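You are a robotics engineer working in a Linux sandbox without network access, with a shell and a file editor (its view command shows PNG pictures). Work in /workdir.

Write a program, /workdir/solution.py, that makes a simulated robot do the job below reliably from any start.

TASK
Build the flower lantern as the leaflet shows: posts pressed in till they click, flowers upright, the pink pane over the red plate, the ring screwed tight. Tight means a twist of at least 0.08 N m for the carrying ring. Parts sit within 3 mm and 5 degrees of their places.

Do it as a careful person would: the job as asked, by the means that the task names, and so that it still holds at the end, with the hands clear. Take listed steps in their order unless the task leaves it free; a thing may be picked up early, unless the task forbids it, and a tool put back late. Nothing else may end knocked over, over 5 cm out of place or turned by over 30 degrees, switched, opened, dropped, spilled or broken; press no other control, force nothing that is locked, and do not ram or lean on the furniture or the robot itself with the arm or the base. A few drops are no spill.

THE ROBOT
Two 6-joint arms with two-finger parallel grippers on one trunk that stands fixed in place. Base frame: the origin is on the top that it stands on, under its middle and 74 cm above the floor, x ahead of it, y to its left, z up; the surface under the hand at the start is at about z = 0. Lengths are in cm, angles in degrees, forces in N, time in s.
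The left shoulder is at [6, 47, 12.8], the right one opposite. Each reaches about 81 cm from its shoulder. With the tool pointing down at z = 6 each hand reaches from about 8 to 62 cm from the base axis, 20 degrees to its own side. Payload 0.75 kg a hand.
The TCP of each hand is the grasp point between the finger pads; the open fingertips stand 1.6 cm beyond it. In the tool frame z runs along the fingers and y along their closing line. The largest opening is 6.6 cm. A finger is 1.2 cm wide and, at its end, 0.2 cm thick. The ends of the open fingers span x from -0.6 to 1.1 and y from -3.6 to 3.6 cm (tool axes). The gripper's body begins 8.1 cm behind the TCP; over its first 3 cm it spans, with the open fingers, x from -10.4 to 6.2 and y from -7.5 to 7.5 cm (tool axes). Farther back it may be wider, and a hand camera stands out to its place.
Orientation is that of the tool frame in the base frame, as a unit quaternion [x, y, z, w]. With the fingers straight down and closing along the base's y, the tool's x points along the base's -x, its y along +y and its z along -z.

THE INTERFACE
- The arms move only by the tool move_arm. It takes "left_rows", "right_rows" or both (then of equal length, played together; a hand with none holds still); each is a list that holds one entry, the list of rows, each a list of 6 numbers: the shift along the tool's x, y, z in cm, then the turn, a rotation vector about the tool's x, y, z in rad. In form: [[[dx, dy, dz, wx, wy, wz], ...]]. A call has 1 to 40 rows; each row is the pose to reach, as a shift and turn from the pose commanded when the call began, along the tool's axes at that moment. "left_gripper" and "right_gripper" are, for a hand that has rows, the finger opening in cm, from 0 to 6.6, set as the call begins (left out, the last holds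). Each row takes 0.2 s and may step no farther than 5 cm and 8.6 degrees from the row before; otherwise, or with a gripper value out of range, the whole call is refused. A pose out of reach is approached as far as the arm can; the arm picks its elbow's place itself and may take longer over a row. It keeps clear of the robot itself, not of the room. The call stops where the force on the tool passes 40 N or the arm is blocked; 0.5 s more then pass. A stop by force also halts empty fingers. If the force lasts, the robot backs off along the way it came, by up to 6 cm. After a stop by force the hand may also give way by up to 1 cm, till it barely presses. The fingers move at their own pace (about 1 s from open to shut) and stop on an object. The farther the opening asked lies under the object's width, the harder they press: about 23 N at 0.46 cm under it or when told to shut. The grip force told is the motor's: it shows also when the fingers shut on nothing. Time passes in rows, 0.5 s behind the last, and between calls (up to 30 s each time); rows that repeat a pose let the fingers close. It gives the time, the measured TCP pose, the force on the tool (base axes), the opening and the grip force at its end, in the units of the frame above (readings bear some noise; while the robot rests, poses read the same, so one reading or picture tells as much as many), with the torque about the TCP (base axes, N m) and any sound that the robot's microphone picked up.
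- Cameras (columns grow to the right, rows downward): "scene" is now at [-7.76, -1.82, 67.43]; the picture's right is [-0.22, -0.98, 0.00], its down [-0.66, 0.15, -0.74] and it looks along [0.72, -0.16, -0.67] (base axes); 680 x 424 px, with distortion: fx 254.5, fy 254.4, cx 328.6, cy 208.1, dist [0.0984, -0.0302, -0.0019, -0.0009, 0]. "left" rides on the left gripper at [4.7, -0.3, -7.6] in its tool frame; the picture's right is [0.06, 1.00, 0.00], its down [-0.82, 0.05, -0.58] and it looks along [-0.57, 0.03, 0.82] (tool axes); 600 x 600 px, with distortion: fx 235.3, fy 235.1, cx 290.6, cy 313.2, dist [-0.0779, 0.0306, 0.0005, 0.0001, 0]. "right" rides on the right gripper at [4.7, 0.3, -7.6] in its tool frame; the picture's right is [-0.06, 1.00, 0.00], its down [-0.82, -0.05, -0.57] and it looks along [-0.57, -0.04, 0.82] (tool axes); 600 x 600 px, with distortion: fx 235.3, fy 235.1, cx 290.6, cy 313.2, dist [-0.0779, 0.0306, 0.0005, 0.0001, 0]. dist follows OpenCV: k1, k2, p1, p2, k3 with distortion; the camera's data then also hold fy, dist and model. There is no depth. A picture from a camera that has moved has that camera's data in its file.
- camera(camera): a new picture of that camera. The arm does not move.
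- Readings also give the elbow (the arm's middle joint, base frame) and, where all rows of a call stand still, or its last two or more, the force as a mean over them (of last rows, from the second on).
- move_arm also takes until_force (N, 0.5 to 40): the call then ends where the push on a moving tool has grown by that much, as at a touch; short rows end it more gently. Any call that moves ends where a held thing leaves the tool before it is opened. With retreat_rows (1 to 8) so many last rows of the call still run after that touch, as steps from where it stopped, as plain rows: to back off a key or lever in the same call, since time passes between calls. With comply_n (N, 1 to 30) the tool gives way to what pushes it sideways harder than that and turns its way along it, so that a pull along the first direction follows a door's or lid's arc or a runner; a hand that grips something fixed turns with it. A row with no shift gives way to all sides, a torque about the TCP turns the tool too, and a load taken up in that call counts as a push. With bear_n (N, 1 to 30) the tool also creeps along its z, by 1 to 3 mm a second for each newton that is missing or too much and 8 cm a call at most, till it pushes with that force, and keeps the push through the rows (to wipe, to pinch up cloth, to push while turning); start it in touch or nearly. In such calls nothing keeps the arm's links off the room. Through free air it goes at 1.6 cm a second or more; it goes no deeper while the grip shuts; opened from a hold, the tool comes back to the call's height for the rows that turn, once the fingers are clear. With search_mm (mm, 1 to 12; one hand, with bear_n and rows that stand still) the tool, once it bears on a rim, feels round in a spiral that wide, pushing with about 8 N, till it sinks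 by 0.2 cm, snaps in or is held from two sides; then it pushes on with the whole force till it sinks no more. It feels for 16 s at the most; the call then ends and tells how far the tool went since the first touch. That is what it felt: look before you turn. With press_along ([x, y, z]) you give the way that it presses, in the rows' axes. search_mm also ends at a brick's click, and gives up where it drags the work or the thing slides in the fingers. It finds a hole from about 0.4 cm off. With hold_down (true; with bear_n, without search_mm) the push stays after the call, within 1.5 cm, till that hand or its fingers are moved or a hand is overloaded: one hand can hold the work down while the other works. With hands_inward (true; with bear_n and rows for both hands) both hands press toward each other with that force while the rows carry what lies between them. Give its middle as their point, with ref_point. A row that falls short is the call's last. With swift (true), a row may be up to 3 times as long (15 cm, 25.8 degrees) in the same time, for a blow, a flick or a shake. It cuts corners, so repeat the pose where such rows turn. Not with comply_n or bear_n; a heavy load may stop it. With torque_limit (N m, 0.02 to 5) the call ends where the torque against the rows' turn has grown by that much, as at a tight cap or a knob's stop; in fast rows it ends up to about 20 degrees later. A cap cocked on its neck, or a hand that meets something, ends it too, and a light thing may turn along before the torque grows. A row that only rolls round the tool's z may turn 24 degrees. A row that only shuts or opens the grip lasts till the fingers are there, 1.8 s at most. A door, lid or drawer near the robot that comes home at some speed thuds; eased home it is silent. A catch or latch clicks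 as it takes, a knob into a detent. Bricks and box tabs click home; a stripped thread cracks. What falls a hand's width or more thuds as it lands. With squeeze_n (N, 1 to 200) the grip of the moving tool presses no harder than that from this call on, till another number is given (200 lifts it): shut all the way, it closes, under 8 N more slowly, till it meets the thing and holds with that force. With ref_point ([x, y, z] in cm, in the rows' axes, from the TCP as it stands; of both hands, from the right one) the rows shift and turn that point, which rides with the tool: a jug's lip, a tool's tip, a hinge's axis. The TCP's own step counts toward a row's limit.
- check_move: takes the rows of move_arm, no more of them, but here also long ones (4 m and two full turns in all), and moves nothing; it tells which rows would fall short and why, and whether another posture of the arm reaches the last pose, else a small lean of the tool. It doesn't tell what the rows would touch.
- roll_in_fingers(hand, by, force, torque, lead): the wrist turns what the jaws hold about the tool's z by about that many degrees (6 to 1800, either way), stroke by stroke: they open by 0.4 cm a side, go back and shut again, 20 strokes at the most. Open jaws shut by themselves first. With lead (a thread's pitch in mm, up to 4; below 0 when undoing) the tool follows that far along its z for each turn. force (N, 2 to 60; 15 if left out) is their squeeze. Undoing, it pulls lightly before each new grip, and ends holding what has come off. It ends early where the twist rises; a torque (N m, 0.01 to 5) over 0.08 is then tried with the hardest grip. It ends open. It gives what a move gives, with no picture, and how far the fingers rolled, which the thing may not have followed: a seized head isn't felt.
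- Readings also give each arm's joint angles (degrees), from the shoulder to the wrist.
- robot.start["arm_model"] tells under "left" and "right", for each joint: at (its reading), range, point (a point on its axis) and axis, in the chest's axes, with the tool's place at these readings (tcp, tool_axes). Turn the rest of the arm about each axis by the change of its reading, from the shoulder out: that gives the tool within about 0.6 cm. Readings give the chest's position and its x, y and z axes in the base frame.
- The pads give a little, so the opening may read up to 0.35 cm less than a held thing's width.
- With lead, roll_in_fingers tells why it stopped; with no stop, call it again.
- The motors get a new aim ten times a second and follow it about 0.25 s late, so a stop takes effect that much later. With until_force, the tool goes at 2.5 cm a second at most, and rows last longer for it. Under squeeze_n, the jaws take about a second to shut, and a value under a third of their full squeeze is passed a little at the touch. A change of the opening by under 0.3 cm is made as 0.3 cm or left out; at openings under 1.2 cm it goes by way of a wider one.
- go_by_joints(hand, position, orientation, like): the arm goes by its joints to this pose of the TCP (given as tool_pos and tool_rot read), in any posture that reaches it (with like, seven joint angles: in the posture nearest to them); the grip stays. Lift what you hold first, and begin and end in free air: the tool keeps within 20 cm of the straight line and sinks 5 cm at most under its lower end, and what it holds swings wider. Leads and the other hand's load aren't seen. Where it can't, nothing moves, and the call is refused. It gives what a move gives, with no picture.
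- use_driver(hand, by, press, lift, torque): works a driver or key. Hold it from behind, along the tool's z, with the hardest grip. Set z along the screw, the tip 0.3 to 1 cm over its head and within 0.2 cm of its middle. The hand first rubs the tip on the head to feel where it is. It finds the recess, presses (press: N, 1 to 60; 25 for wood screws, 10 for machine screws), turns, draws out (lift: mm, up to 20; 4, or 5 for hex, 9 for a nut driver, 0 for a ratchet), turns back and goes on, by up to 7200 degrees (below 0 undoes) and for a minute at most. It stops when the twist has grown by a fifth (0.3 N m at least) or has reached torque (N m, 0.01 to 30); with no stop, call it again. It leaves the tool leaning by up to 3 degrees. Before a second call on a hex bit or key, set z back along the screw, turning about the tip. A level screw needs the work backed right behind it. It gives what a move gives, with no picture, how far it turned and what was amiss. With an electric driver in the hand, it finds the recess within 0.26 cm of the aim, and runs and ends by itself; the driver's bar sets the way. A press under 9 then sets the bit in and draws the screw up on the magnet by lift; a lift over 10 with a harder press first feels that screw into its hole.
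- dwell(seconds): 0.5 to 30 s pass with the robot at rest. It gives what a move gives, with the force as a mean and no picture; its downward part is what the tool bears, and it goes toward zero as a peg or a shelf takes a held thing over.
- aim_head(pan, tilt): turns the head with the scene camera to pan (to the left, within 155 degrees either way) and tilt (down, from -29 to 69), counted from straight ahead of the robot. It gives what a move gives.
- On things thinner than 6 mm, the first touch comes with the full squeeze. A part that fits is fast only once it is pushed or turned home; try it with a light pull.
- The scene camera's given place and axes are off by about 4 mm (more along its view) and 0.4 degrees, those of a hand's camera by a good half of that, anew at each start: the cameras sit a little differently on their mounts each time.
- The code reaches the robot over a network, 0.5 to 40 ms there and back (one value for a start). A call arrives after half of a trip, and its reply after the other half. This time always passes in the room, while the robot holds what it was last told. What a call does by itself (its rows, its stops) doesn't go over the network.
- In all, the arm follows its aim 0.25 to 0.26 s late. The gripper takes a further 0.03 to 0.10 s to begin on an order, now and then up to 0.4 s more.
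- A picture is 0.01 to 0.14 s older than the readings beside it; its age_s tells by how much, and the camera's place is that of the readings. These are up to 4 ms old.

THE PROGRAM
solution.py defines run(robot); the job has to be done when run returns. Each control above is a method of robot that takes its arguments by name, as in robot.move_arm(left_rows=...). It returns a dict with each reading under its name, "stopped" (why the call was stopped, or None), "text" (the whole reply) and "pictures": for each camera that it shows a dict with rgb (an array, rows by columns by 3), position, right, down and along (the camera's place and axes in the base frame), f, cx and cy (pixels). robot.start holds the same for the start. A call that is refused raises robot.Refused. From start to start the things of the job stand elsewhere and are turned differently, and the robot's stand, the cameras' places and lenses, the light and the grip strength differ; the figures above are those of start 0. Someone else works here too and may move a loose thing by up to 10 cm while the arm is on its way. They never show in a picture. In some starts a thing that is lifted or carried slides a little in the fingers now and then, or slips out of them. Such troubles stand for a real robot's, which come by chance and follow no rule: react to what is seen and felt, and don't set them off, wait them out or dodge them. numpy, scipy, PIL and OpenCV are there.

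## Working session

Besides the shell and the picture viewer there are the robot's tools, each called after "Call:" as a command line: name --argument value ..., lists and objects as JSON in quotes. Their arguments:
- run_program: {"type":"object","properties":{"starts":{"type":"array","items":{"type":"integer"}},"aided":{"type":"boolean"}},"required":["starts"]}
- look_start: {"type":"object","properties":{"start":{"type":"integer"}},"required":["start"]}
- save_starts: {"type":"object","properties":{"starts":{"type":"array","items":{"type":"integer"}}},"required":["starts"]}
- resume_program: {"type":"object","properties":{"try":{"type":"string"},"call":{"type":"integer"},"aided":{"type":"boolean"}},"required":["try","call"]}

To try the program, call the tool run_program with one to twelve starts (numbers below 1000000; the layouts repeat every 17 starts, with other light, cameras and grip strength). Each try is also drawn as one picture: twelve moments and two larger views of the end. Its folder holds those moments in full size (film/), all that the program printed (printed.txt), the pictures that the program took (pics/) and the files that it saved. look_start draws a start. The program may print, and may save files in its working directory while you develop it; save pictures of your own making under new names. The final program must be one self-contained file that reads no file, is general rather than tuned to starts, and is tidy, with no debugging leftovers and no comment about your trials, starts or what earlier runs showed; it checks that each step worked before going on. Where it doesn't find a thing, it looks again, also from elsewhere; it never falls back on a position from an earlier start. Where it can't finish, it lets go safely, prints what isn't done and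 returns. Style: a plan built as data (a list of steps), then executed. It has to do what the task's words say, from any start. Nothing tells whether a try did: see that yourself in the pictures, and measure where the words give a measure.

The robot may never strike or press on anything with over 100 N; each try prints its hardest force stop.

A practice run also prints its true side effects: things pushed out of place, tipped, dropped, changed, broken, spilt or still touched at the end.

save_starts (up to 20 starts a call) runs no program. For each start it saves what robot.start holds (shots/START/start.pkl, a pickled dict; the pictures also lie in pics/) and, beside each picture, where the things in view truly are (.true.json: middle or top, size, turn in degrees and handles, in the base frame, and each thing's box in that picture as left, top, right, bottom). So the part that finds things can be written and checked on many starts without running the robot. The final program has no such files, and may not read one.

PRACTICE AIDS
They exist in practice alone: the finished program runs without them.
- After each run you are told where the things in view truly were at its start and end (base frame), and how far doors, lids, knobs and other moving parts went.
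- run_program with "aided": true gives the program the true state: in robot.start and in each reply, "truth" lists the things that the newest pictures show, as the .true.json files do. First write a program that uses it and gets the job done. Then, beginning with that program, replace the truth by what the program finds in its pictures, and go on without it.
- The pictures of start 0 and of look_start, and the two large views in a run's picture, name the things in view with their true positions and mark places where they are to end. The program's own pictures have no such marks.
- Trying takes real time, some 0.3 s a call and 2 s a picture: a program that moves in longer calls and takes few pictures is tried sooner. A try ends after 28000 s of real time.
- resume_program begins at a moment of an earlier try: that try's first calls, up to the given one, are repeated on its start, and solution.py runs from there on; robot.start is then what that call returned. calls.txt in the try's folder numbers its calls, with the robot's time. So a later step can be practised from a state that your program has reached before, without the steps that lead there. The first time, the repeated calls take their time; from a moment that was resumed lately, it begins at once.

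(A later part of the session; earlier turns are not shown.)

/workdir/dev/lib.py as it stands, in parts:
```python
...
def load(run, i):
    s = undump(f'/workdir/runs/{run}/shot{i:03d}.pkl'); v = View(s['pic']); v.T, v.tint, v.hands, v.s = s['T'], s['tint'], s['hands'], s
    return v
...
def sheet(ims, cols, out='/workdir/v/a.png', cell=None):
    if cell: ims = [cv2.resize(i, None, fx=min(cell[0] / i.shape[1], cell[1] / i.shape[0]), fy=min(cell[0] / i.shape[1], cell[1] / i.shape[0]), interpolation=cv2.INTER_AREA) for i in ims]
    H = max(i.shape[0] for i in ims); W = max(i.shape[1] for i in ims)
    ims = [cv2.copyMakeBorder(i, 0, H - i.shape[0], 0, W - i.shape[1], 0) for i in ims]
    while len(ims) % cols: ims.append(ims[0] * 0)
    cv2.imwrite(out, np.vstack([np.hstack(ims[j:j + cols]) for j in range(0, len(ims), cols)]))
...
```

Call:
run_program --starts '[0,10,7]' --aided true

```text
start 0: the program crashed; ended at 73 s after 30 calls; force stops 0; side effects: none; picture: runs/018_start0/film.png
truly, at the start (base frame, cm): lantern base middle [42.7, -1.8, 1.2], turned 169.0 degrees; blue flower pane middle [41.5, 21.2, 6.5], turned 86.0 degrees; yellow flower pane middle [54.3, 20.4, 6.5], turned 86.0 degrees; green flower pane middle [35.1, 21.6, 6.5], turned 86.0 degrees; pink flower pane middle [47.9, 20.8, 6.5], turned 86.0 degrees; lantern roof middle [49.1, -38.2, 4.3], turned 85.0 degrees; grooved corner post middle [37.5, -43.0, 7.5], turned 86.0 degrees; grooved corner post middle [37.9, -37.4, 7.5], turned 86.0 degrees; grooved corner post middle [38.4, -31.9, 7.5], turned 86.0 degrees; grooved corner post middle [38.8, -26.3, 7.5], turned 86.0 degrees; carrying ring middle [39.6, 33.3, 3.1], turned 86.0 degrees; post rack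 board middle [47.1, -35.3, 1.2], turned 86.0 degrees; flower lantern leaflet middle [17.5, -8.7, 13.3], turned 90.0 degrees; pane rack board middle [45.2, 26.0, 1.4], turned 86.0 degrees
truly, at the end (base frame, cm): lantern base middle [42.7, -1.8, 1.2], turned 169.0 degrees; blue flower pane middle [41.5, 21.2, 6.5], turned 86.0 degrees; yellow flower pane middle [54.3, 20.4, 6.5], turned 86.0 degrees; green flower pane middle [35.1, 21.6, 6.5], turned 86.0 degrees; pink flower pane middle [47.9, 20.8, 6.5], turned 86.0 degrees; lantern roof middle [49.1, -38.2, 4.3], turned 85.0 degrees; grooved corner post middle [37.5, -43.0, 7.5], turned 86.0 degrees; grooved corner post middle [37.9, -37.4, 7.5], turned 86.0 degrees; grooved corner post middle [38.4, -31.9, 7.5], turned 86.0 degrees; grooved corner post middle [38.8, -26.3, 7.5], turned 86.0 degrees; carrying ring middle [39.6, 33.3, 3.1], turned 86.0 degrees; post rack board middle [47.1, -35.3, 1.2], turned 86.0 degrees; pane rack board middle [45.2, 26.0, 1.4], turned 86.0 degrees; flower lantern leaflet middle [17.5, -8.7, 13.3], turned 90.0 degrees
.31 4 [ 0.63  0.47 -0.61 -2.79  2.28 -2.59  0.29  0.08  0.08  0.01  0.33 -0.27  0.01 -0.01 -0.03] [-0.  0. -0. -0.  0.  0.  0.  0. -0. -0. -0.  0. -0. -0. -0.]
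misfit 0.31 5 [ 0.66  0.27 -0.26 -2.78  2.1  -2.45  0.29  0.08  0.25  0.01  0.21 -0.16 -0.04 -0.03 -0.04] [ 0.  0. -0.  0. -0. -0. -0.  0. -0.  0. -0. -0. -0.  0. -0.]
misfit 0.32 6 [ 0.68  0.03 -0.11 -2.81  2.04 -2.44  0.29  0.09  0.18 -0.06  0.23 -0.02  0.1   0.03  0.  ] [-0. -0.  0. -0. -0. -0. -0.  0.  0. -0.  0.  0. -0. -0. -0.]
misfit 0.31 7 [ 0.81  0.03 -0.11 -2.81  2.04 -2.45  0.38 -0.06  0.18 -0.06  0.23 -0.02  0.1   0.03  0.  ] [ 0.35 -0.19 -0.11 -1.26  1.19  0.14 -0.2   0.19  0.23  0.05  0.03 -0.02  0.01 -0.01 -0.01]
misfit 0.31 8 [ 0.94  0.03 -0.11 -2.81  2.04 -2.46  0.36 -0.11  0.18 -0.06  0.23 -0.02  0.1   0.03  0.  ] [ 0.17 -0.03  0.8  -1.36 -0.27 -0.14 -0.22  0.23  0.69  0.11 -0.1  -0.23  0.13  0.11  0.07]
misfit 0.31 9 [ 1.18  0.03 -0.11 -2.81  2.04 -2.47  0.35 -0.07  0.18 -0.06  0.23 -0.02  0.1   0.03  0.01] [-0.17  0.77  0.19 -1.14 -0.57 -0.68 -0.3   0.09  0.67  0.23  0.15 -0.43  0.2   0.19  0.11]
misfit 0.31 10 [ 1.05  0.03 -0.11 -2.81  2.04 -2.46  0.36 -0.03  0.18 -0.06  0.23 -0.02  0.1   0.03  0.  ] [-0.01  0.8   0.08 -1.2  -0.35 -0.41 -0.26  0.07  0.56  0.13  0.23 -0.52  0.21  0.33  0.22]
misfit 0.31 11 [ 1.07  0.03 -0.11 -2.81  2.04 -2.46  0.36 -0.03  0.18 -0.06  0.23 -0.02  0.1   0.03  0.  ] [-0.02  0.56  0.36 -1.21 -0.56 -0.41 -0.27  0.06  0.58  0.15  0.2  -0.4   0.29  0.29  0.19]
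misfit 0.31 12 [ 1.03  0.03 -0.11 -2.81  2.04 -2.46  0.37 -0.    0.18 -0.06  0.23 -0.02  0.1   0.03  0.  ] [ 0.05  0.44  0.43 -1.22 -0.57 -0.32 -0.27  0.03  0.55  0.17  0.16 -0.35  0.25  0.25  0.16]
 wood [42.57 -2.07 -0.  ] yaw 79.0 lean 0.0 | true c [42.7, -1.8, 1.2] yaw 169.0 tilt 0 foot [0.0, 2.4] dxy [-0.13 -0.27]
Traceback (most recent call last):
  File "solution.py", line 863, in run
    tell(b, b.base); checkpoint(b, 'cal')
                     ~~~~~~~~~~^^^^^^^^^^
  File "solution.py", line 852, in checkpoint
    print('== %s call %d clock %.0f real %.0f cpu %.0f' % (tag, bench.robot.n, bench.robot.last['clock'], time.time() - _t0, time.process_time()))
                                                                               ~~~~~~~~~~~~~~~~^^^^^^^^^
KeyError: 'clock'

start 10: the program crashed; ended at 78 s after 30 calls; force stops 0; side effects: none; picture: runs/018_start10/film.png
truly, at the start (base frame, cm): lantern base middle [49.6, -2.1, 1.2], turned -115.0 degrees; flameless votive light middle [31.8, 25.0, 3.0], turned 71.0 degrees; blue flower pane middle [44.5, 19.9, 6.5], turned 97.0 degrees; yellow flower pane middle [57.2, 21.4, 6.5], turned 97.0 degrees; green flower pane middle [38.1, 19.1, 6.5], turned 97.0 degrees; pink flower pane middle [50.8, 20.7, 6.5], turned 97.0 degrees; lantern roof middle [52.1, -29.3, 4.3], turned 66.0 degrees; grooved corner post middle [36.8, -42.7, 7.5], turned 88.0 degrees; grooved corner post middle [37.1, -37.2, 7.5], turned 88.0 degrees; grooved corner post middle [37.3, -31.6, 7.5], turned 88.0 degrees; grooved corner post middle [37.5, -26.0, 7.5], turned 88.0 degrees; carrying ring middle [40.4, 31.4, 3.1], turned 97.0 degrees; flower lantern leaflet middle [18.3, -5.2, 13.3], turned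 86.0 degrees; pane rack board middle [47.2, 25.3, 1.4], turned 97.0 degrees; post rack board middle [46.2, -34.7, 1.2], turned 88.0 degrees
truly, at the end (base frame, cm): lantern base middle [49.6, -2.1, 1.2], turned -115.0 degrees; flameless votive light middle [31.8, 25.0, 3.0], turned 71.0 degrees; blue flower pane middle [44.5, 19.9, 6.5], turned 97.0 degrees; yellow flower pane middle [57.2, 21.4, 6.5], turned 97.0 degrees; green flower pane middle [38.1, 19.1, 6.5], turned 97.0 degrees; pink flower pane middle [50.8, 20.7, 6.5], turned 97.0 degrees; lantern roof middle [52.1, -29.3, 4.3], turned 66.0 degrees; grooved corner post middle [36.8, -42.7, 7.5], turned 88.0 degrees; grooved corner post middle [37.1, -37.2, 7.5], turned 88.0 degrees; grooved corner post middle [37.3, -31.6, 7.5], turned 88.0 degrees; grooved corner post middle [37.5, -26.0, 7.5], turned 88.0 degrees; carrying ring middle [40.4, 31.4, 3.1], turned 97.0 degrees; post rack board middle [46.2, -34.7, 1.2], turned 88.0 degrees; pane rack board middle [47.2, 25.3, 1.4], turned 97.0 degrees; flower lantern leaflet middle [18.3, -5.2, 13.3], turned 86.0 degrees
27 4 [ 0.61  0.26 -0.29 -2.65 -1.09 -1.15  0.01  0.26  0.02  0.28  0.22 -0.45  0.01 -0.08 -0.09] [-0.  0. -0.  0.  0. -0.  0. -0.  0.  0.  0.  0. -0.  0. -0.]
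misfit 0.27 5 [ 0.59  0.12 -0.14 -2.64 -1.15 -1.33  0.02  0.27  0.04  0.23  0.11 -0.4  -0.07 -0.03 -0.05] [-0.  0. -0.  0. -0.  0.  0.  0.  0.  0. -0. -0. -0.  0. -0.]
misfit 0.30 6 [ 0.57  0.05  0.06 -2.62 -1.29 -1.48  0.03  0.28  0.19  0.17  0.08 -0.34 -0.02  0.01 -0.02] [-0.  0.  0. -0. -0. -0. -0.  0. -0.  0.  0.  0. -0. -0.  0.]
misfit 0.29 7 [ 0.42  0.05  0.06 -2.62 -1.29 -1.47 -0.04  0.43  0.19  0.18  0.08 -0.34 -0.02  0.01 -0.02] [-0.2  -0.12 -0.   -0.31  1.98 -1.53  0.15 -0.17  0.21 -0.04  0.03 -0.02  0.01  0.01 -0.  ]
misfit 0.30 8 [ 0.04  0.05  0.06 -2.62 -1.29 -1.44  0.06  0.58  0.2   0.18  0.08 -0.34 -0.02  0.01 -0.02] [ 0.54  0.38 -0.72 -1.14  2.34 -0.21  0.17 -0.25  0.4  -0.09 -0.21 -0.29  0.1  -0.01 -0.  ]
misfit 0.30 9 [ 0.1   0.05  0.06 -2.62 -1.29 -1.45  0.03  0.6   0.2   0.18  0.08 -0.34 -0.02  0.01 -0.02] [ 0.3   0.83 -0.86 -0.89  2.09 -0.48  0.2  -0.31  0.41 -0.05  0.02 -0.55  0.12  0.18  0.13]
misfit 0.30 10 [ 0.18  0.05  0.06 -2.62 -1.29 -1.46  0.01  0.49  0.2   0.18  0.08 -0.34 -0.02  0.01 -0.02] [ 0.22  0.39 -0.46 -0.97  2.   -0.59  0.19 -0.17  0.24 -0.16  0.06 -0.51  0.2   0.31  0.23]
misfit 0.30 11 [ 0.26  0.05  0.06 -2.62 -1.29 -1.46 -0.01  0.43  0.2   0.18  0.08 -0.34 -0.02  0.01 -0.02] [ 0.11  0.27 -0.36 -0.95  1.9  -0.79  0.18 -0.11  0.16 -0.13  0.02 -0.5   0.15  0.27  0.19]
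misfit 0.30 12 [ 0.23  0.05  0.06 -2.62 -1.29 -1.46  0.    0.46  0.2   0.18  0.08 -0.34 -0.02  0.01 -0.02] [ 0.15  0.35 -0.57 -0.97  2.03 -0.79  0.18 -0.14  0.05 -0.13  0.07 -0.54  0.16  0.28  0.2 ]
 wood [49.61 -2.43  0.  ] yaw 64.7 lean 0.0 | true c [49.6, -2.1, 1.2] yaw -115.0 tilt 0 foot [0.0, 2.4] dxy [ 0.01 -0.33]
Traceback (most recent call last):
  File "solution.py", line 863, in run
    tell(b, b.base); checkpoint(b, 'cal')
                     ~~~~~~~~~~^^^^^^^^^^
  File "solution.py", line 852, in checkpoint
    print('== %s call %d clock %.0f real %.0f cpu %.0f' % (tag, bench.robot.n, bench.robot.last['clock'], time.time() - _t0, time.process_time()))
                                                                               ~~~~~~~~~~~~~~~~^^^^^^^^^
KeyError: 'clock'

start 7: the program crashed; ended at 79 s after 30 calls; force stops 0; side effects: none; picture: runs/018_start7/film.png
truly, at the start (base frame, cm): lantern base middle [49.9, -3.7, 1.2], turned -155.0 degrees; flameless votive light middle [46.8, 45.3, 2.5], turned 129.0 degrees; blue flower pane middle [43.1, 19.0, 6.5], turned 90.0 degrees; yellow flower pane middle [55.9, 19.0, 6.5], turned 90.0 degrees; green flower pane middle [36.7, 19.0, 6.5], turned 90.0 degrees; pink flower pane middle [49.5, 19.0, 6.5], turned 90.0 degrees; lantern roof middle [52.5, -29.8, 4.3], turned -180.0 degrees; grooved corner post middle [37.3, -40.9, 7.5], turned 87.0 degrees; grooved corner post middle [37.6, -35.3, 7.5], turned 87.0 degrees; grooved corner post middle [38.0, -29.7, 7.5], turned 87.0 degrees; grooved corner post middle [38.3, -24.1, 7.5], turned 87.0 degrees; carrying ring middle [51.0, 31.5, 1.5], turned -114.0 degrees; flower lantern leaflet middle [18.3, -2.3, 13.3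], turned 85.0 degrees; post rack board middle [46.8, -33.0, 1.2], turned 87.0 degrees
truly, at the end (base frame, cm): lantern base middle [49.9, -3.7, 1.2], turned -155.0 degrees; flameless votive light middle [46.8, 45.3, 2.5], turned 129.0 degrees; blue flower pane middle [43.1, 19.0, 6.5], turned 90.0 degrees; yellow flower pane middle [55.9, 19.0, 6.5], turned 90.0 degrees; green flower pane middle [36.7, 19.0, 6.5], turned 90.0 degrees; pink flower pane middle [49.5, 19.0, 6.5], turned 90.0 degrees; lantern roof middle [52.5, -29.8, 4.3], turned -180.0 degrees; grooved corner post middle [37.3, -40.9, 7.5], turned 87.0 degrees; grooved corner post middle [37.6, -35.3, 7.5], turned 87.0 degrees; grooved corner post middle [38.0, -29.7, 7.5], turned 87.0 degrees; grooved corner post middle [38.3, -24.1, 7.5], turned 87.0 degrees; carrying ring middle [51.0, 31.5, 1.5], turned -114.0 degrees; post rack board middle [46.8, -33.0, 1.2], turned 87.0 degrees; pane rack board middle [46.5, 24.0, 1.4], turned 90.0 degrees
28 4 [-0.3   0.48  0.03  5.93  0.56 -0.86  0.22 -0.34  0.26  0.39  0.19 -0.25  0.33 -0.2  -0.17] [ 0.  0. -0.  0.  0.  0. -0.  0.  0.  0.  0. -0.  0. -0. -0.]
misfit 0.30 5 [-0.32  0.47 -0.04  5.92  0.6  -1.02  0.22 -0.32  0.2   0.37  0.23 -0.27  0.38 -0.15 -0.14] [-0.  0. -0.  0.  0.  0.  0.  0.  0. -0.  0.  0. -0.  0. -0.]
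misfit 0.31 6 [-0.25  0.3   0.28  5.91  0.43 -0.63  0.22 -0.33  0.31  0.36  0.2  -0.21  0.35 -0.19 -0.17] [-0.  0.  0.  0.  0.  0. -0. -0. -0.  0. -0.  0.  0. -0.  0.]
misfit 0.30 7 [-0.68  0.31  0.28  5.91  0.43 -0.65  0.04 -0.85  0.32  0.36  0.19 -0.21  0.35 -0.19 -0.16] [ 0.2   0.63 -0.12 -4.92  1.54  1.41  0.44  0.93  0.29  0.08  0.14  0.11  0.04 -0.05 -0.03]
misfit 0.30 8 [-0.92  0.3   0.28  5.91  0.43 -0.63  0.13 -0.76  0.31  0.36  0.2  -0.21  0.36 -0.19 -0.17] [ 0.77  0.77 -0.76 -5.43  2.    2.3   0.42  0.89  0.09 -0.18  0.01 -0.02  0.14 -0.03  0.01]
misfit 0.29 9 [-1.23  0.3   0.28  5.91  0.43 -0.62  0.12 -0.67  0.31  0.36  0.2  -0.21  0.36 -0.2  -0.17] [ 1.06  0.26 -0.1  -5.52  2.    2.89  0.55  0.87  0.04 -0.2  -0.08 -0.12 -0.01 -0.07 -0.01]
misfit 0.29 10 [-1.35  0.3   0.28  5.91  0.43 -0.62  0.13 -0.65  0.31  0.36  0.2  -0.21  0.36 -0.2  -0.17] [ 1.2   0.16 -0.05 -5.65  2.17  3.15  0.6   0.89 -0.16 -0.28  0.06 -0.25  0.03  0.05  0.08]
misfit 0.30 11 [-1.38  0.3   0.28  5.91  0.43 -0.61  0.13 -0.61  0.31  0.36  0.2  -0.21  0.36 -0.2  -0.17] [ 1.24  0.29 -0.14 -5.66  2.18  3.21  0.61  0.84 -0.15 -0.22  0.1  -0.3   0.04 -0.03  0.02]
misfit 0.32 12 [-1.31  0.3   0.28  5.91  0.43 -0.62  0.12 -0.66  0.31  0.36  0.2  -0.21  0.36 -0.2  -0.17] [ 1.15  0.49 -0.24 -5.67  2.18  3.13  0.59  0.89 -0.05 -0.24  0.24 -0.32  0.22  0.02  0.05]
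 wood [50.29 -3.76  0.  ] yaw 25.0 lean 0.0 | true c [49.9, -3.7, 1.2] yaw -155.0 tilt 0 foot [0.0, 2.4] dxy [ 0.39 -0.06]
Traceback (most recent call last):
  File "solution.py", line 863, in run
    tell(b, b.base); checkpoint(b, 'cal')
                     ~~~~~~~~~~^^^^^^^^^^
  File "solution.py", line 852, in checkpoint
    print('== %s call %d clock %.0f real %.0f cpu %.0f' % (tag, bench.robot.n, bench.robot.last['clock'], time.time() - _t0, time.process_time()))
                                                                               ~~~~~~~~~~~~~~~~^^^^^^^^^
KeyError: 'clock'
```

Call:
run_program --starts '[0,10,7,4,9,11]' --aided true

```text
start 0: the program ran to its end; ended at 100 s after 46 calls; force stops 0; side effects: none; picture: runs/019_start0/film.png
truly, at the start (base frame, cm): lantern base middle [42.7, -1.8, 1.2], turned 169.0 degrees; blue flower pane middle [41.5, 21.2, 6.5], turned 86.0 degrees; yellow flower pane middle [54.3, 20.4, 6.5], turned 86.0 degrees; green flower pane middle [35.1, 21.6, 6.5], turned 86.0 degrees; pink flower pane middle [47.9, 20.8, 6.5], turned 86.0 degrees; lantern roof middle [49.1, -38.2, 4.3], turned 85.0 degrees; grooved corner post middle [37.5, -43.0, 7.5], turned 86.0 degrees; grooved corner post middle [37.9, -37.4, 7.5], turned 86.0 degrees; grooved corner post middle [38.4, -31.9, 7.5], turned 86.0 degrees; grooved corner post middle [38.8, -26.3, 7.5], turned 86.0 degrees; carrying ring middle [39.6, 33.3, 3.1], turned 86.0 degrees; post rack board middle [47.1, -35.3, 1.2], turned 86.0 degrees; flower lantern leaflet middle [17.5, -8.7, 13.3], turned 90.0 degrees; pane rack board middle [45.2, 26.0, 1.4], turned 86.0 degrees
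truly, at the end (base frame, cm): lantern base middle [42.7, -1.8, 1.2], turned 169.0 degrees; flameless votive light middle [63.4, 25.9, 2.5], turned 104.0 degrees; blue flower pane middle [41.5, 21.2, 6.5], turned 86.0 degrees; yellow flower pane middle [54.3, 20.4, 6.5], turned 86.0 degrees; green flower pane middle [35.1, 21.6, 6.5], turned 86.0 degrees; pink flower pane middle [47.9, 20.8, 6.5], turned 86.0 degrees; lantern roof middle [49.1, -38.2, 4.3], turned 85.0 degrees; grooved corner post middle [37.5, -43.0, 7.5], turned 86.0 degrees; grooved corner post middle [37.9, -37.4, 7.5], turned 86.0 degrees; grooved corner post middle [38.4, -31.9, 7.5], turned 86.0 degrees; grooved corner post middle [38.8, -26.3, 7.5], turned 86.0 degrees; carrying ring middle [39.6, 33.3, 3.1], turned 86.0 degrees; post rack board middle [47.1, -35.3, 1.2], turned 86.0 degrees; pane rack board middle [45.2, 26.0, 1.4], turned 86.0 degrees; flower lantern leaflet middle [17.5, -8.7, 13.3], turned 90.0 degrees

start 10: the program ran to its end; ended at 105 s after 46 calls; force stops 0; side effects: none; picture: runs/019_start10/film.png
truly, at the start (base frame, cm): lantern base middle [49.6, -2.1, 1.2], turned -115.0 degrees; flameless votive light middle [31.8, 25.0, 3.0], turned 71.0 degrees; blue flower pane middle [44.5, 19.9, 6.5], turned 97.0 degrees; yellow flower pane middle [57.2, 21.4, 6.5], turned 97.0 degrees; green flower pane middle [38.1, 19.1, 6.5], turned 97.0 degrees; pink flower pane middle [50.8, 20.7, 6.5], turned 97.0 degrees; lantern roof middle [52.1, -29.3, 4.3], turned 66.0 degrees; grooved corner post middle [36.8, -42.7, 7.5], turned 88.0 degrees; grooved corner post middle [37.1, -37.2, 7.5], turned 88.0 degrees; grooved corner post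 middle [37.3, -31.6, 7.5], turned 88.0 degrees; grooved corner post middle [37.5, -26.0, 7.5], turned 88.0 degrees; carrying ring middle [40.4, 31.4, 3.1], turned 97.0 degrees; flower lantern leaflet middle [18.3, -5.2, 13.3], turned 86.0 degrees; pane rack board middle [47.2, 25.3, 1.4], turned 97.0 degrees; post rack board middle [46.2, -34.7, 1.2], turned 88.0 degrees
truly, at the end (base frame, cm): lantern base middle [49.6, -2.1, 1.2], turned -115.0 degrees; flameless votive light middle [31.8, 25.0, 3.0], turned 71.0 degrees; blue flower pane middle [44.5, 19.9, 6.5], turned 97.0 degrees; yellow flower pane middle [57.2, 21.4, 6.5], turned 97.0 degrees; green flower pane middle [38.1, 19.1, 6.5], turned 97.0 degrees; pink flower pane middle [50.8, 20.7, 6.5], turned 97.0 degrees; lantern roof middle [52.1, -29.3, 4.3], turned 66.0 degrees; grooved corner post middle [36.8, -42.7, 7.5], turned 88.0 degrees; grooved corner post middle [37.1, -37.2, 7.5], turned 88.0 degrees; grooved corner post middle [37.3, -31.6, 7.5], turned 88.0 degrees; grooved corner post middle [37.5, -26.0, 7.5], turned 88.0 degrees; carrying ring middle [40.4, 31.4, 3.1], turned 97.0 degrees; post rack board middle [46.2, -34.7, 1.2], turned 88.0 degrees; pane rack board middle [47.2, 25.3, 1.4], turned 97.0 degrees; flower lantern leaflet middle [18.3, -5.2, 13.3], turned 86.0 degrees

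start 7: the program ran to its end; ended at 107 s after 46 calls; force stops 0; side effects: none; picture: runs/019_start7/film.png
truly, at the start (base frame, cm): lantern base middle [49.9, -3.7, 1.2], turned -155.0 degrees; flameless votive light middle [46.8, 45.3, 2.5], turned 129.0 degrees; blue flower pane middle [43.1, 19.0, 6.5], turned 90.0 degrees; yellow flower pane middle [55.9, 19.0, 6.5], turned 90.0 degrees; green flower pane middle [36.7, 19.0, 6.5], turned 90.0 degrees; pink flower pane middle [49.5, 19.0, 6.5], turned 90.0 degrees; lantern roof middle [52.5, -29.8, 4.3], turned -180.0 degrees; grooved corner post middle [37.3, -40.9, 7.5], turned 87.0 degrees; grooved corner post middle [37.6, -35.3, 7.5], turned 87.0 degrees; grooved corner post middle [38.0, -29.7, 7.5], turned 87.0 degrees; grooved corner post middle [38.3, -24.1, 7.5], turned 87.0 degrees; carrying ring middle [51.0, 31.5, 1.5], turned -114.0 degrees; flower lantern leaflet middle [18.3, -2.3, 13.3], turned 85.0 degrees; post rack board middle [46.8, -33.0, 1.2], turned 87.0 degrees
truly, at the end (base frame, cm): lantern base middle [49.9, -3.7, 1.2], turned -155.0 degrees; flameless votive light middle [46.8, 45.3, 2.5], turned 129.0 degrees; blue flower pane middle [43.1, 19.0, 6.5], turned 90.0 degrees; yellow flower pane middle [55.9, 19.0, 6.5], turned 90.0 degrees; green flower pane middle [36.7, 19.0, 6.5], turned 90.0 degrees; pink flower pane middle [49.5, 19.0, 6.5], turned 90.0 degrees; lantern roof middle [52.5, -29.8, 4.3], turned -180.0 degrees; grooved corner post middle [37.3, -40.9, 7.5], turned 87.0 degrees; grooved corner post middle [37.6, -35.3, 7.5], turned 87.0 degrees; grooved corner post middle [38.0, -29.7, 7.5], turned 87.0 degrees; grooved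 corner post middle [38.3, -24.1, 7.5], turned 87.0 degrees; carrying ring middle [51.0, 31.5, 1.5], turned -114.0 degrees; post rack board middle [46.8, -33.0, 1.2], turned 87.0 degrees; pane rack board middle [46.5, 24.0, 1.4], turned 90.0 degrees

start 4: the program ran to its end; ended at 103 s after 46 calls; force stops 0; side effects: none; picture: runs/019_start4/film.png
truly, at the start (base frame, cm): lantern base middle [40.5, -6.8, 1.2], turned -151.0 degrees; flameless votive light middle [57.9, 17.6, 3.4], turned -86.0 degrees; blue flower pane middle [41.0, 21.3, 6.5], turned 91.0 degrees; yellow flower pane middle [53.8, 21.6, 6.5], turned 91.0 degrees; green flower pane middle [34.6, 21.2, 6.5], turned 91.0 degrees; pink flower pane middle [47.4, 21.4, 6.5], turned 91.0 degrees; lantern roof middle [49.5, -35.1, 4.3], turned -126.0 degrees; grooved corner post middle [36.8, -41.9, 7.5], turned 79.0 degrees; grooved corner post middle [37.8, -36.4, 7.5], turned 79.0 degrees; grooved corner post middle [38.9, -30.9, 7.5], turned 79.0 degrees; grooved corner post middle [40.0, -25.4, 7.5], turned 79.0 degrees; carrying ring middle [44.1, 33.5, 1.5], turned -60.0 degrees; flower lantern leaflet middle [15.9, 0.2, 13.3], turned 90.0 degrees; pane rack board middle [44.3, 26.4, 1.4], turned 91.0 degrees; post rack board middle [47.2, -35.4, 1.2], turned 79.0 degrees
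truly, at the end (base frame, cm): lantern base middle [40.5, -6.8, 1.2], turned -151.0 degrees; flameless votive light middle [57.9, 17.6, 3.4], turned -86.0 degrees; blue flower pane middle [41.0, 21.3, 6.5], turned 91.0 degrees; yellow flower pane middle [53.8, 21.6, 6.5], turned 91.0 degrees; green flower pane middle [34.6, 21.2, 6.5], turned 91.0 degrees; pink flower pane middle [47.4, 21.4, 6.5], turned 91.0 degrees; lantern roof middle [49.5, -35.1, 4.3], turned -126.0 degrees; grooved corner post middle [36.8, -41.9, 7.5], turned 79.0 degrees; grooved corner post middle [37.8, -36.4, 7.5], turned 79.0 degrees; grooved corner post middle [38.9, -30.9, 7.5], turned 79.0 degrees; grooved corner post middle [40.0, -25.4, 7.5], turned 79.0 degrees; carrying ring middle [44.1, 33.5, 1.5], turned -60.0 degrees; post rack board middle [47.2, -35.4, 1.2], turned 79.0 degrees; pane rack board middle [44.3, 26.4, 1.4], turned 91.0 degrees

start 9: the program ran to its end; ended at 105 s after 46 calls; force stops 0; side effects: none; picture: runs/019_start9/film.png
truly, at the start (base frame, cm): lantern base middle [49.6, -4.9, 1.2], turned 61.0 degrees; flameless votive light middle [31.5, 1.4, 2.5], turned 178.0 degrees; blue flower pane middle [43.1, 19.0, 6.5], turned 90.0 degrees; yellow flower pane middle [55.9, 19.0, 6.5], turned 90.0 degrees; green flower pane middle [36.7, 19.0, 6.5], turned 90.0 degrees; pink flower pane middle [49.5, 19.0, 6.5], turned 90.0 degrees; lantern roof middle [50.0, -39.0, 4.3], turned 25.0 degrees; grooved corner post middle [37.3, -42.0, 7.5], turned 92.0 degrees; grooved corner post middle [37.2, -36.4, 7.5], turned 92.0 degrees; grooved corner post middle [37.0, -30.8, 7.5], turned 92.0 degrees; grooved corner post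 middle [36.9, -25.2, 7.5], turned 92.0 degrees; carrying ring middle [48.3, 33.2, 1.5], turned -23.0 degrees; post rack board middle [46.1, -33.3, 1.2], turned 92.0 degrees; flower lantern leaflet middle [16.8, -8.1, 13.3], turned 91.0 degrees; pane rack board middle [46.5, 24.0, 1.4], turned 90.0 degrees
truly, at the end (base frame, cm): lantern base middle [49.6, -4.9, 1.2], turned 61.0 degrees; flameless votive light middle [31.5, 1.4, 2.5], turned 178.0 degrees; blue flower pane middle [43.1, 19.0, 6.5], turned 90.0 degrees; yellow flower pane middle [55.9, 19.0, 6.5], turned 90.0 degrees; green flower pane middle [36.7, 19.0, 6.5], turned 90.0 degrees; pink flower pane middle [49.5, 19.0, 6.5], turned 90.0 degrees; lantern roof middle [50.0, -39.0, 4.3], turned 25.0 degrees; grooved corner post middle [37.3, -42.0, 7.5], turned 92.0 degrees; grooved corner post middle [37.2, -36.4, 7.5], turned 92.0 degrees; grooved corner post middle [37.0, -30.8, 7.5], turned 92.0 degrees; grooved corner post middle [36.9, -25.2, 7.5], turned 92.0 degrees; carrying ring middle [48.3, 33.2, 1.5], turned -23.0 degrees; post rack board middle [46.1, -33.3, 1.2], turned 92.0 degrees; pane rack board middle [46.5, 24.0, 1.4], turned 90.0 degrees; flower lantern leaflet middle [16.8, -8.1, 13.3], turned 91.0 degrees

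start 11: the program ran to its end; ended at 104 s after 46 calls; force stops 0; side effects: none; picture: runs/019_start11/film.png
truly, at the start (base frame, cm): lantern base middle [44.0, -6.7, 1.2], turned -171.0 degrees; flameless votive light middle [61.0, 16.3, 3.0], turned 16.0 degrees; blue flower pane middle [41.8, 19.8, 6.5], turned 94.0 degrees; yellow flower pane middle [54.6, 20.6, 6.5], turned 94.0 degrees; green flower pane middle [35.4, 19.3, 6.5], turned 94.0 degrees; pink flower pane middle [48.2, 20.2, 6.5], turned 94.0 degrees; lantern roof middle [51.8, -29.8, 4.3], turned 118.0 degrees; grooved corner post middle [38.4, -41.3, 7.5], turned 86.0 degrees; grooved corner post middle [38.8, -35.7, 7.5], turned 86.0 degrees; grooved corner post middle [39.2, -30.1, 7.5], turned 86.0 degrees; grooved corner post middle [39.6, -24.5, 7.5], turned 86.0 degrees; carrying ring middle [42.0, 33.4, 1.5], turned -33.0 degrees; flower lantern leaflet middle [17.0, -6.9, 13.3], turned 93.0 degrees; pane rack board middle [44.9, 25.0, 1.4], turned 94.0 degrees; post rack board middle [48.0, -33.6, 1.2], turned 86.0 degrees
truly, at the end (base frame, cm): lantern base middle [44.0, -6.7, 1.2], turned -171.0 degrees; flameless votive light middle [61.0, 16.3, 3.0], turned 16.0 degrees; blue flower pane middle [41.8, 19.8, 6.5], turned 94.0 degrees; yellow flower pane middle [54.6, 20.6, 6.5], turned 94.0 degrees; green flower pane middle [35.4, 19.3, 6.5], turned 94.0 degrees; pink flower pane middle [48.2, 20.2, 6.5], turned 94.0 degrees; lantern roof middle [51.8, -29.8, 4.3], turned 118.0 degrees; grooved corner post middle [38.4, -41.3, 7.5], turned 86.0 degrees; grooved corner post middle [38.8, -35.7, 7.5], turned 86.0 degrees; grooved corner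 post middle [39.2, -30.1, 7.5], turned 86.0 degrees; grooved corner post middle [39.6, -24.5, 7.5], turned 86.0 degrees; carrying ring middle [42.0, 33.4, 1.5], turned -33.0 degrees; post rack board middle [48.0, -33.6, 1.2], turned 86.0 degrees; pane rack board middle [44.9, 25.0, 1.4], turned 94.0 degrees; flower lantern leaflet middle [17.0, -6.9, 13.3], turned 93.0 degrees
```

```bash
cd /workdir; cat runs/019_start0/log.txt; cat > dev/t.py <<'E'
exec(open('/workdir/dev/lib.py').read())
ims=[]
for i in (14,15,16,17,18,19,20,21):
    v=load('019_start4',i); ims.append(v.rgb[20:-20,20:-20,::-1])
sheet(ims,4,cell=(400,400))
E
python dev/t.py
```

```text
[ 0.98  0.17 -0.17 -2.78  2.09 -2.44  0.4   0.07  0.28 -0.06  0.16 -0.05 -0.04  0.04  0.01] [ 0.14  0.33  0.37 -1.22 -0.56 -0.18 -0.29 -0.07  0.51  0.28  0.1  -0.22  0.31  0.14  0.08]
 wood [42.55 -2.   -0.  ] yaw 79.0 lean 0.0 | true c [42.7, -1.8, 1.2] yaw 169.0 tilt 0 foot [0.0, 2.4] dxy [-0.15 -0.2 ]
== cal call 30 clock 76 real 119 cpu 20
0.0 [-0.01  0.18 -0.37  0.24  0.62 -0.62]
0.43245867563402907 [-0.13  0.12 -0.33 -0.08  0.41  0.56]
0.0 [-0.16 -0.07  0.63 -0.58 -0.72 -0.4 ]
0.0 [ 0.1  -0.05 -0.24 -0.32  0.51  0.26]
0.542423494453314 [-0.06 -0.13 -0.15 -0.14 -0.02 -0.48]
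0.0 [ 0.02 -0.17  0.5   0.63 -0.71  0.39]
== views call 46 clock 100 real 154 cpu 21
```

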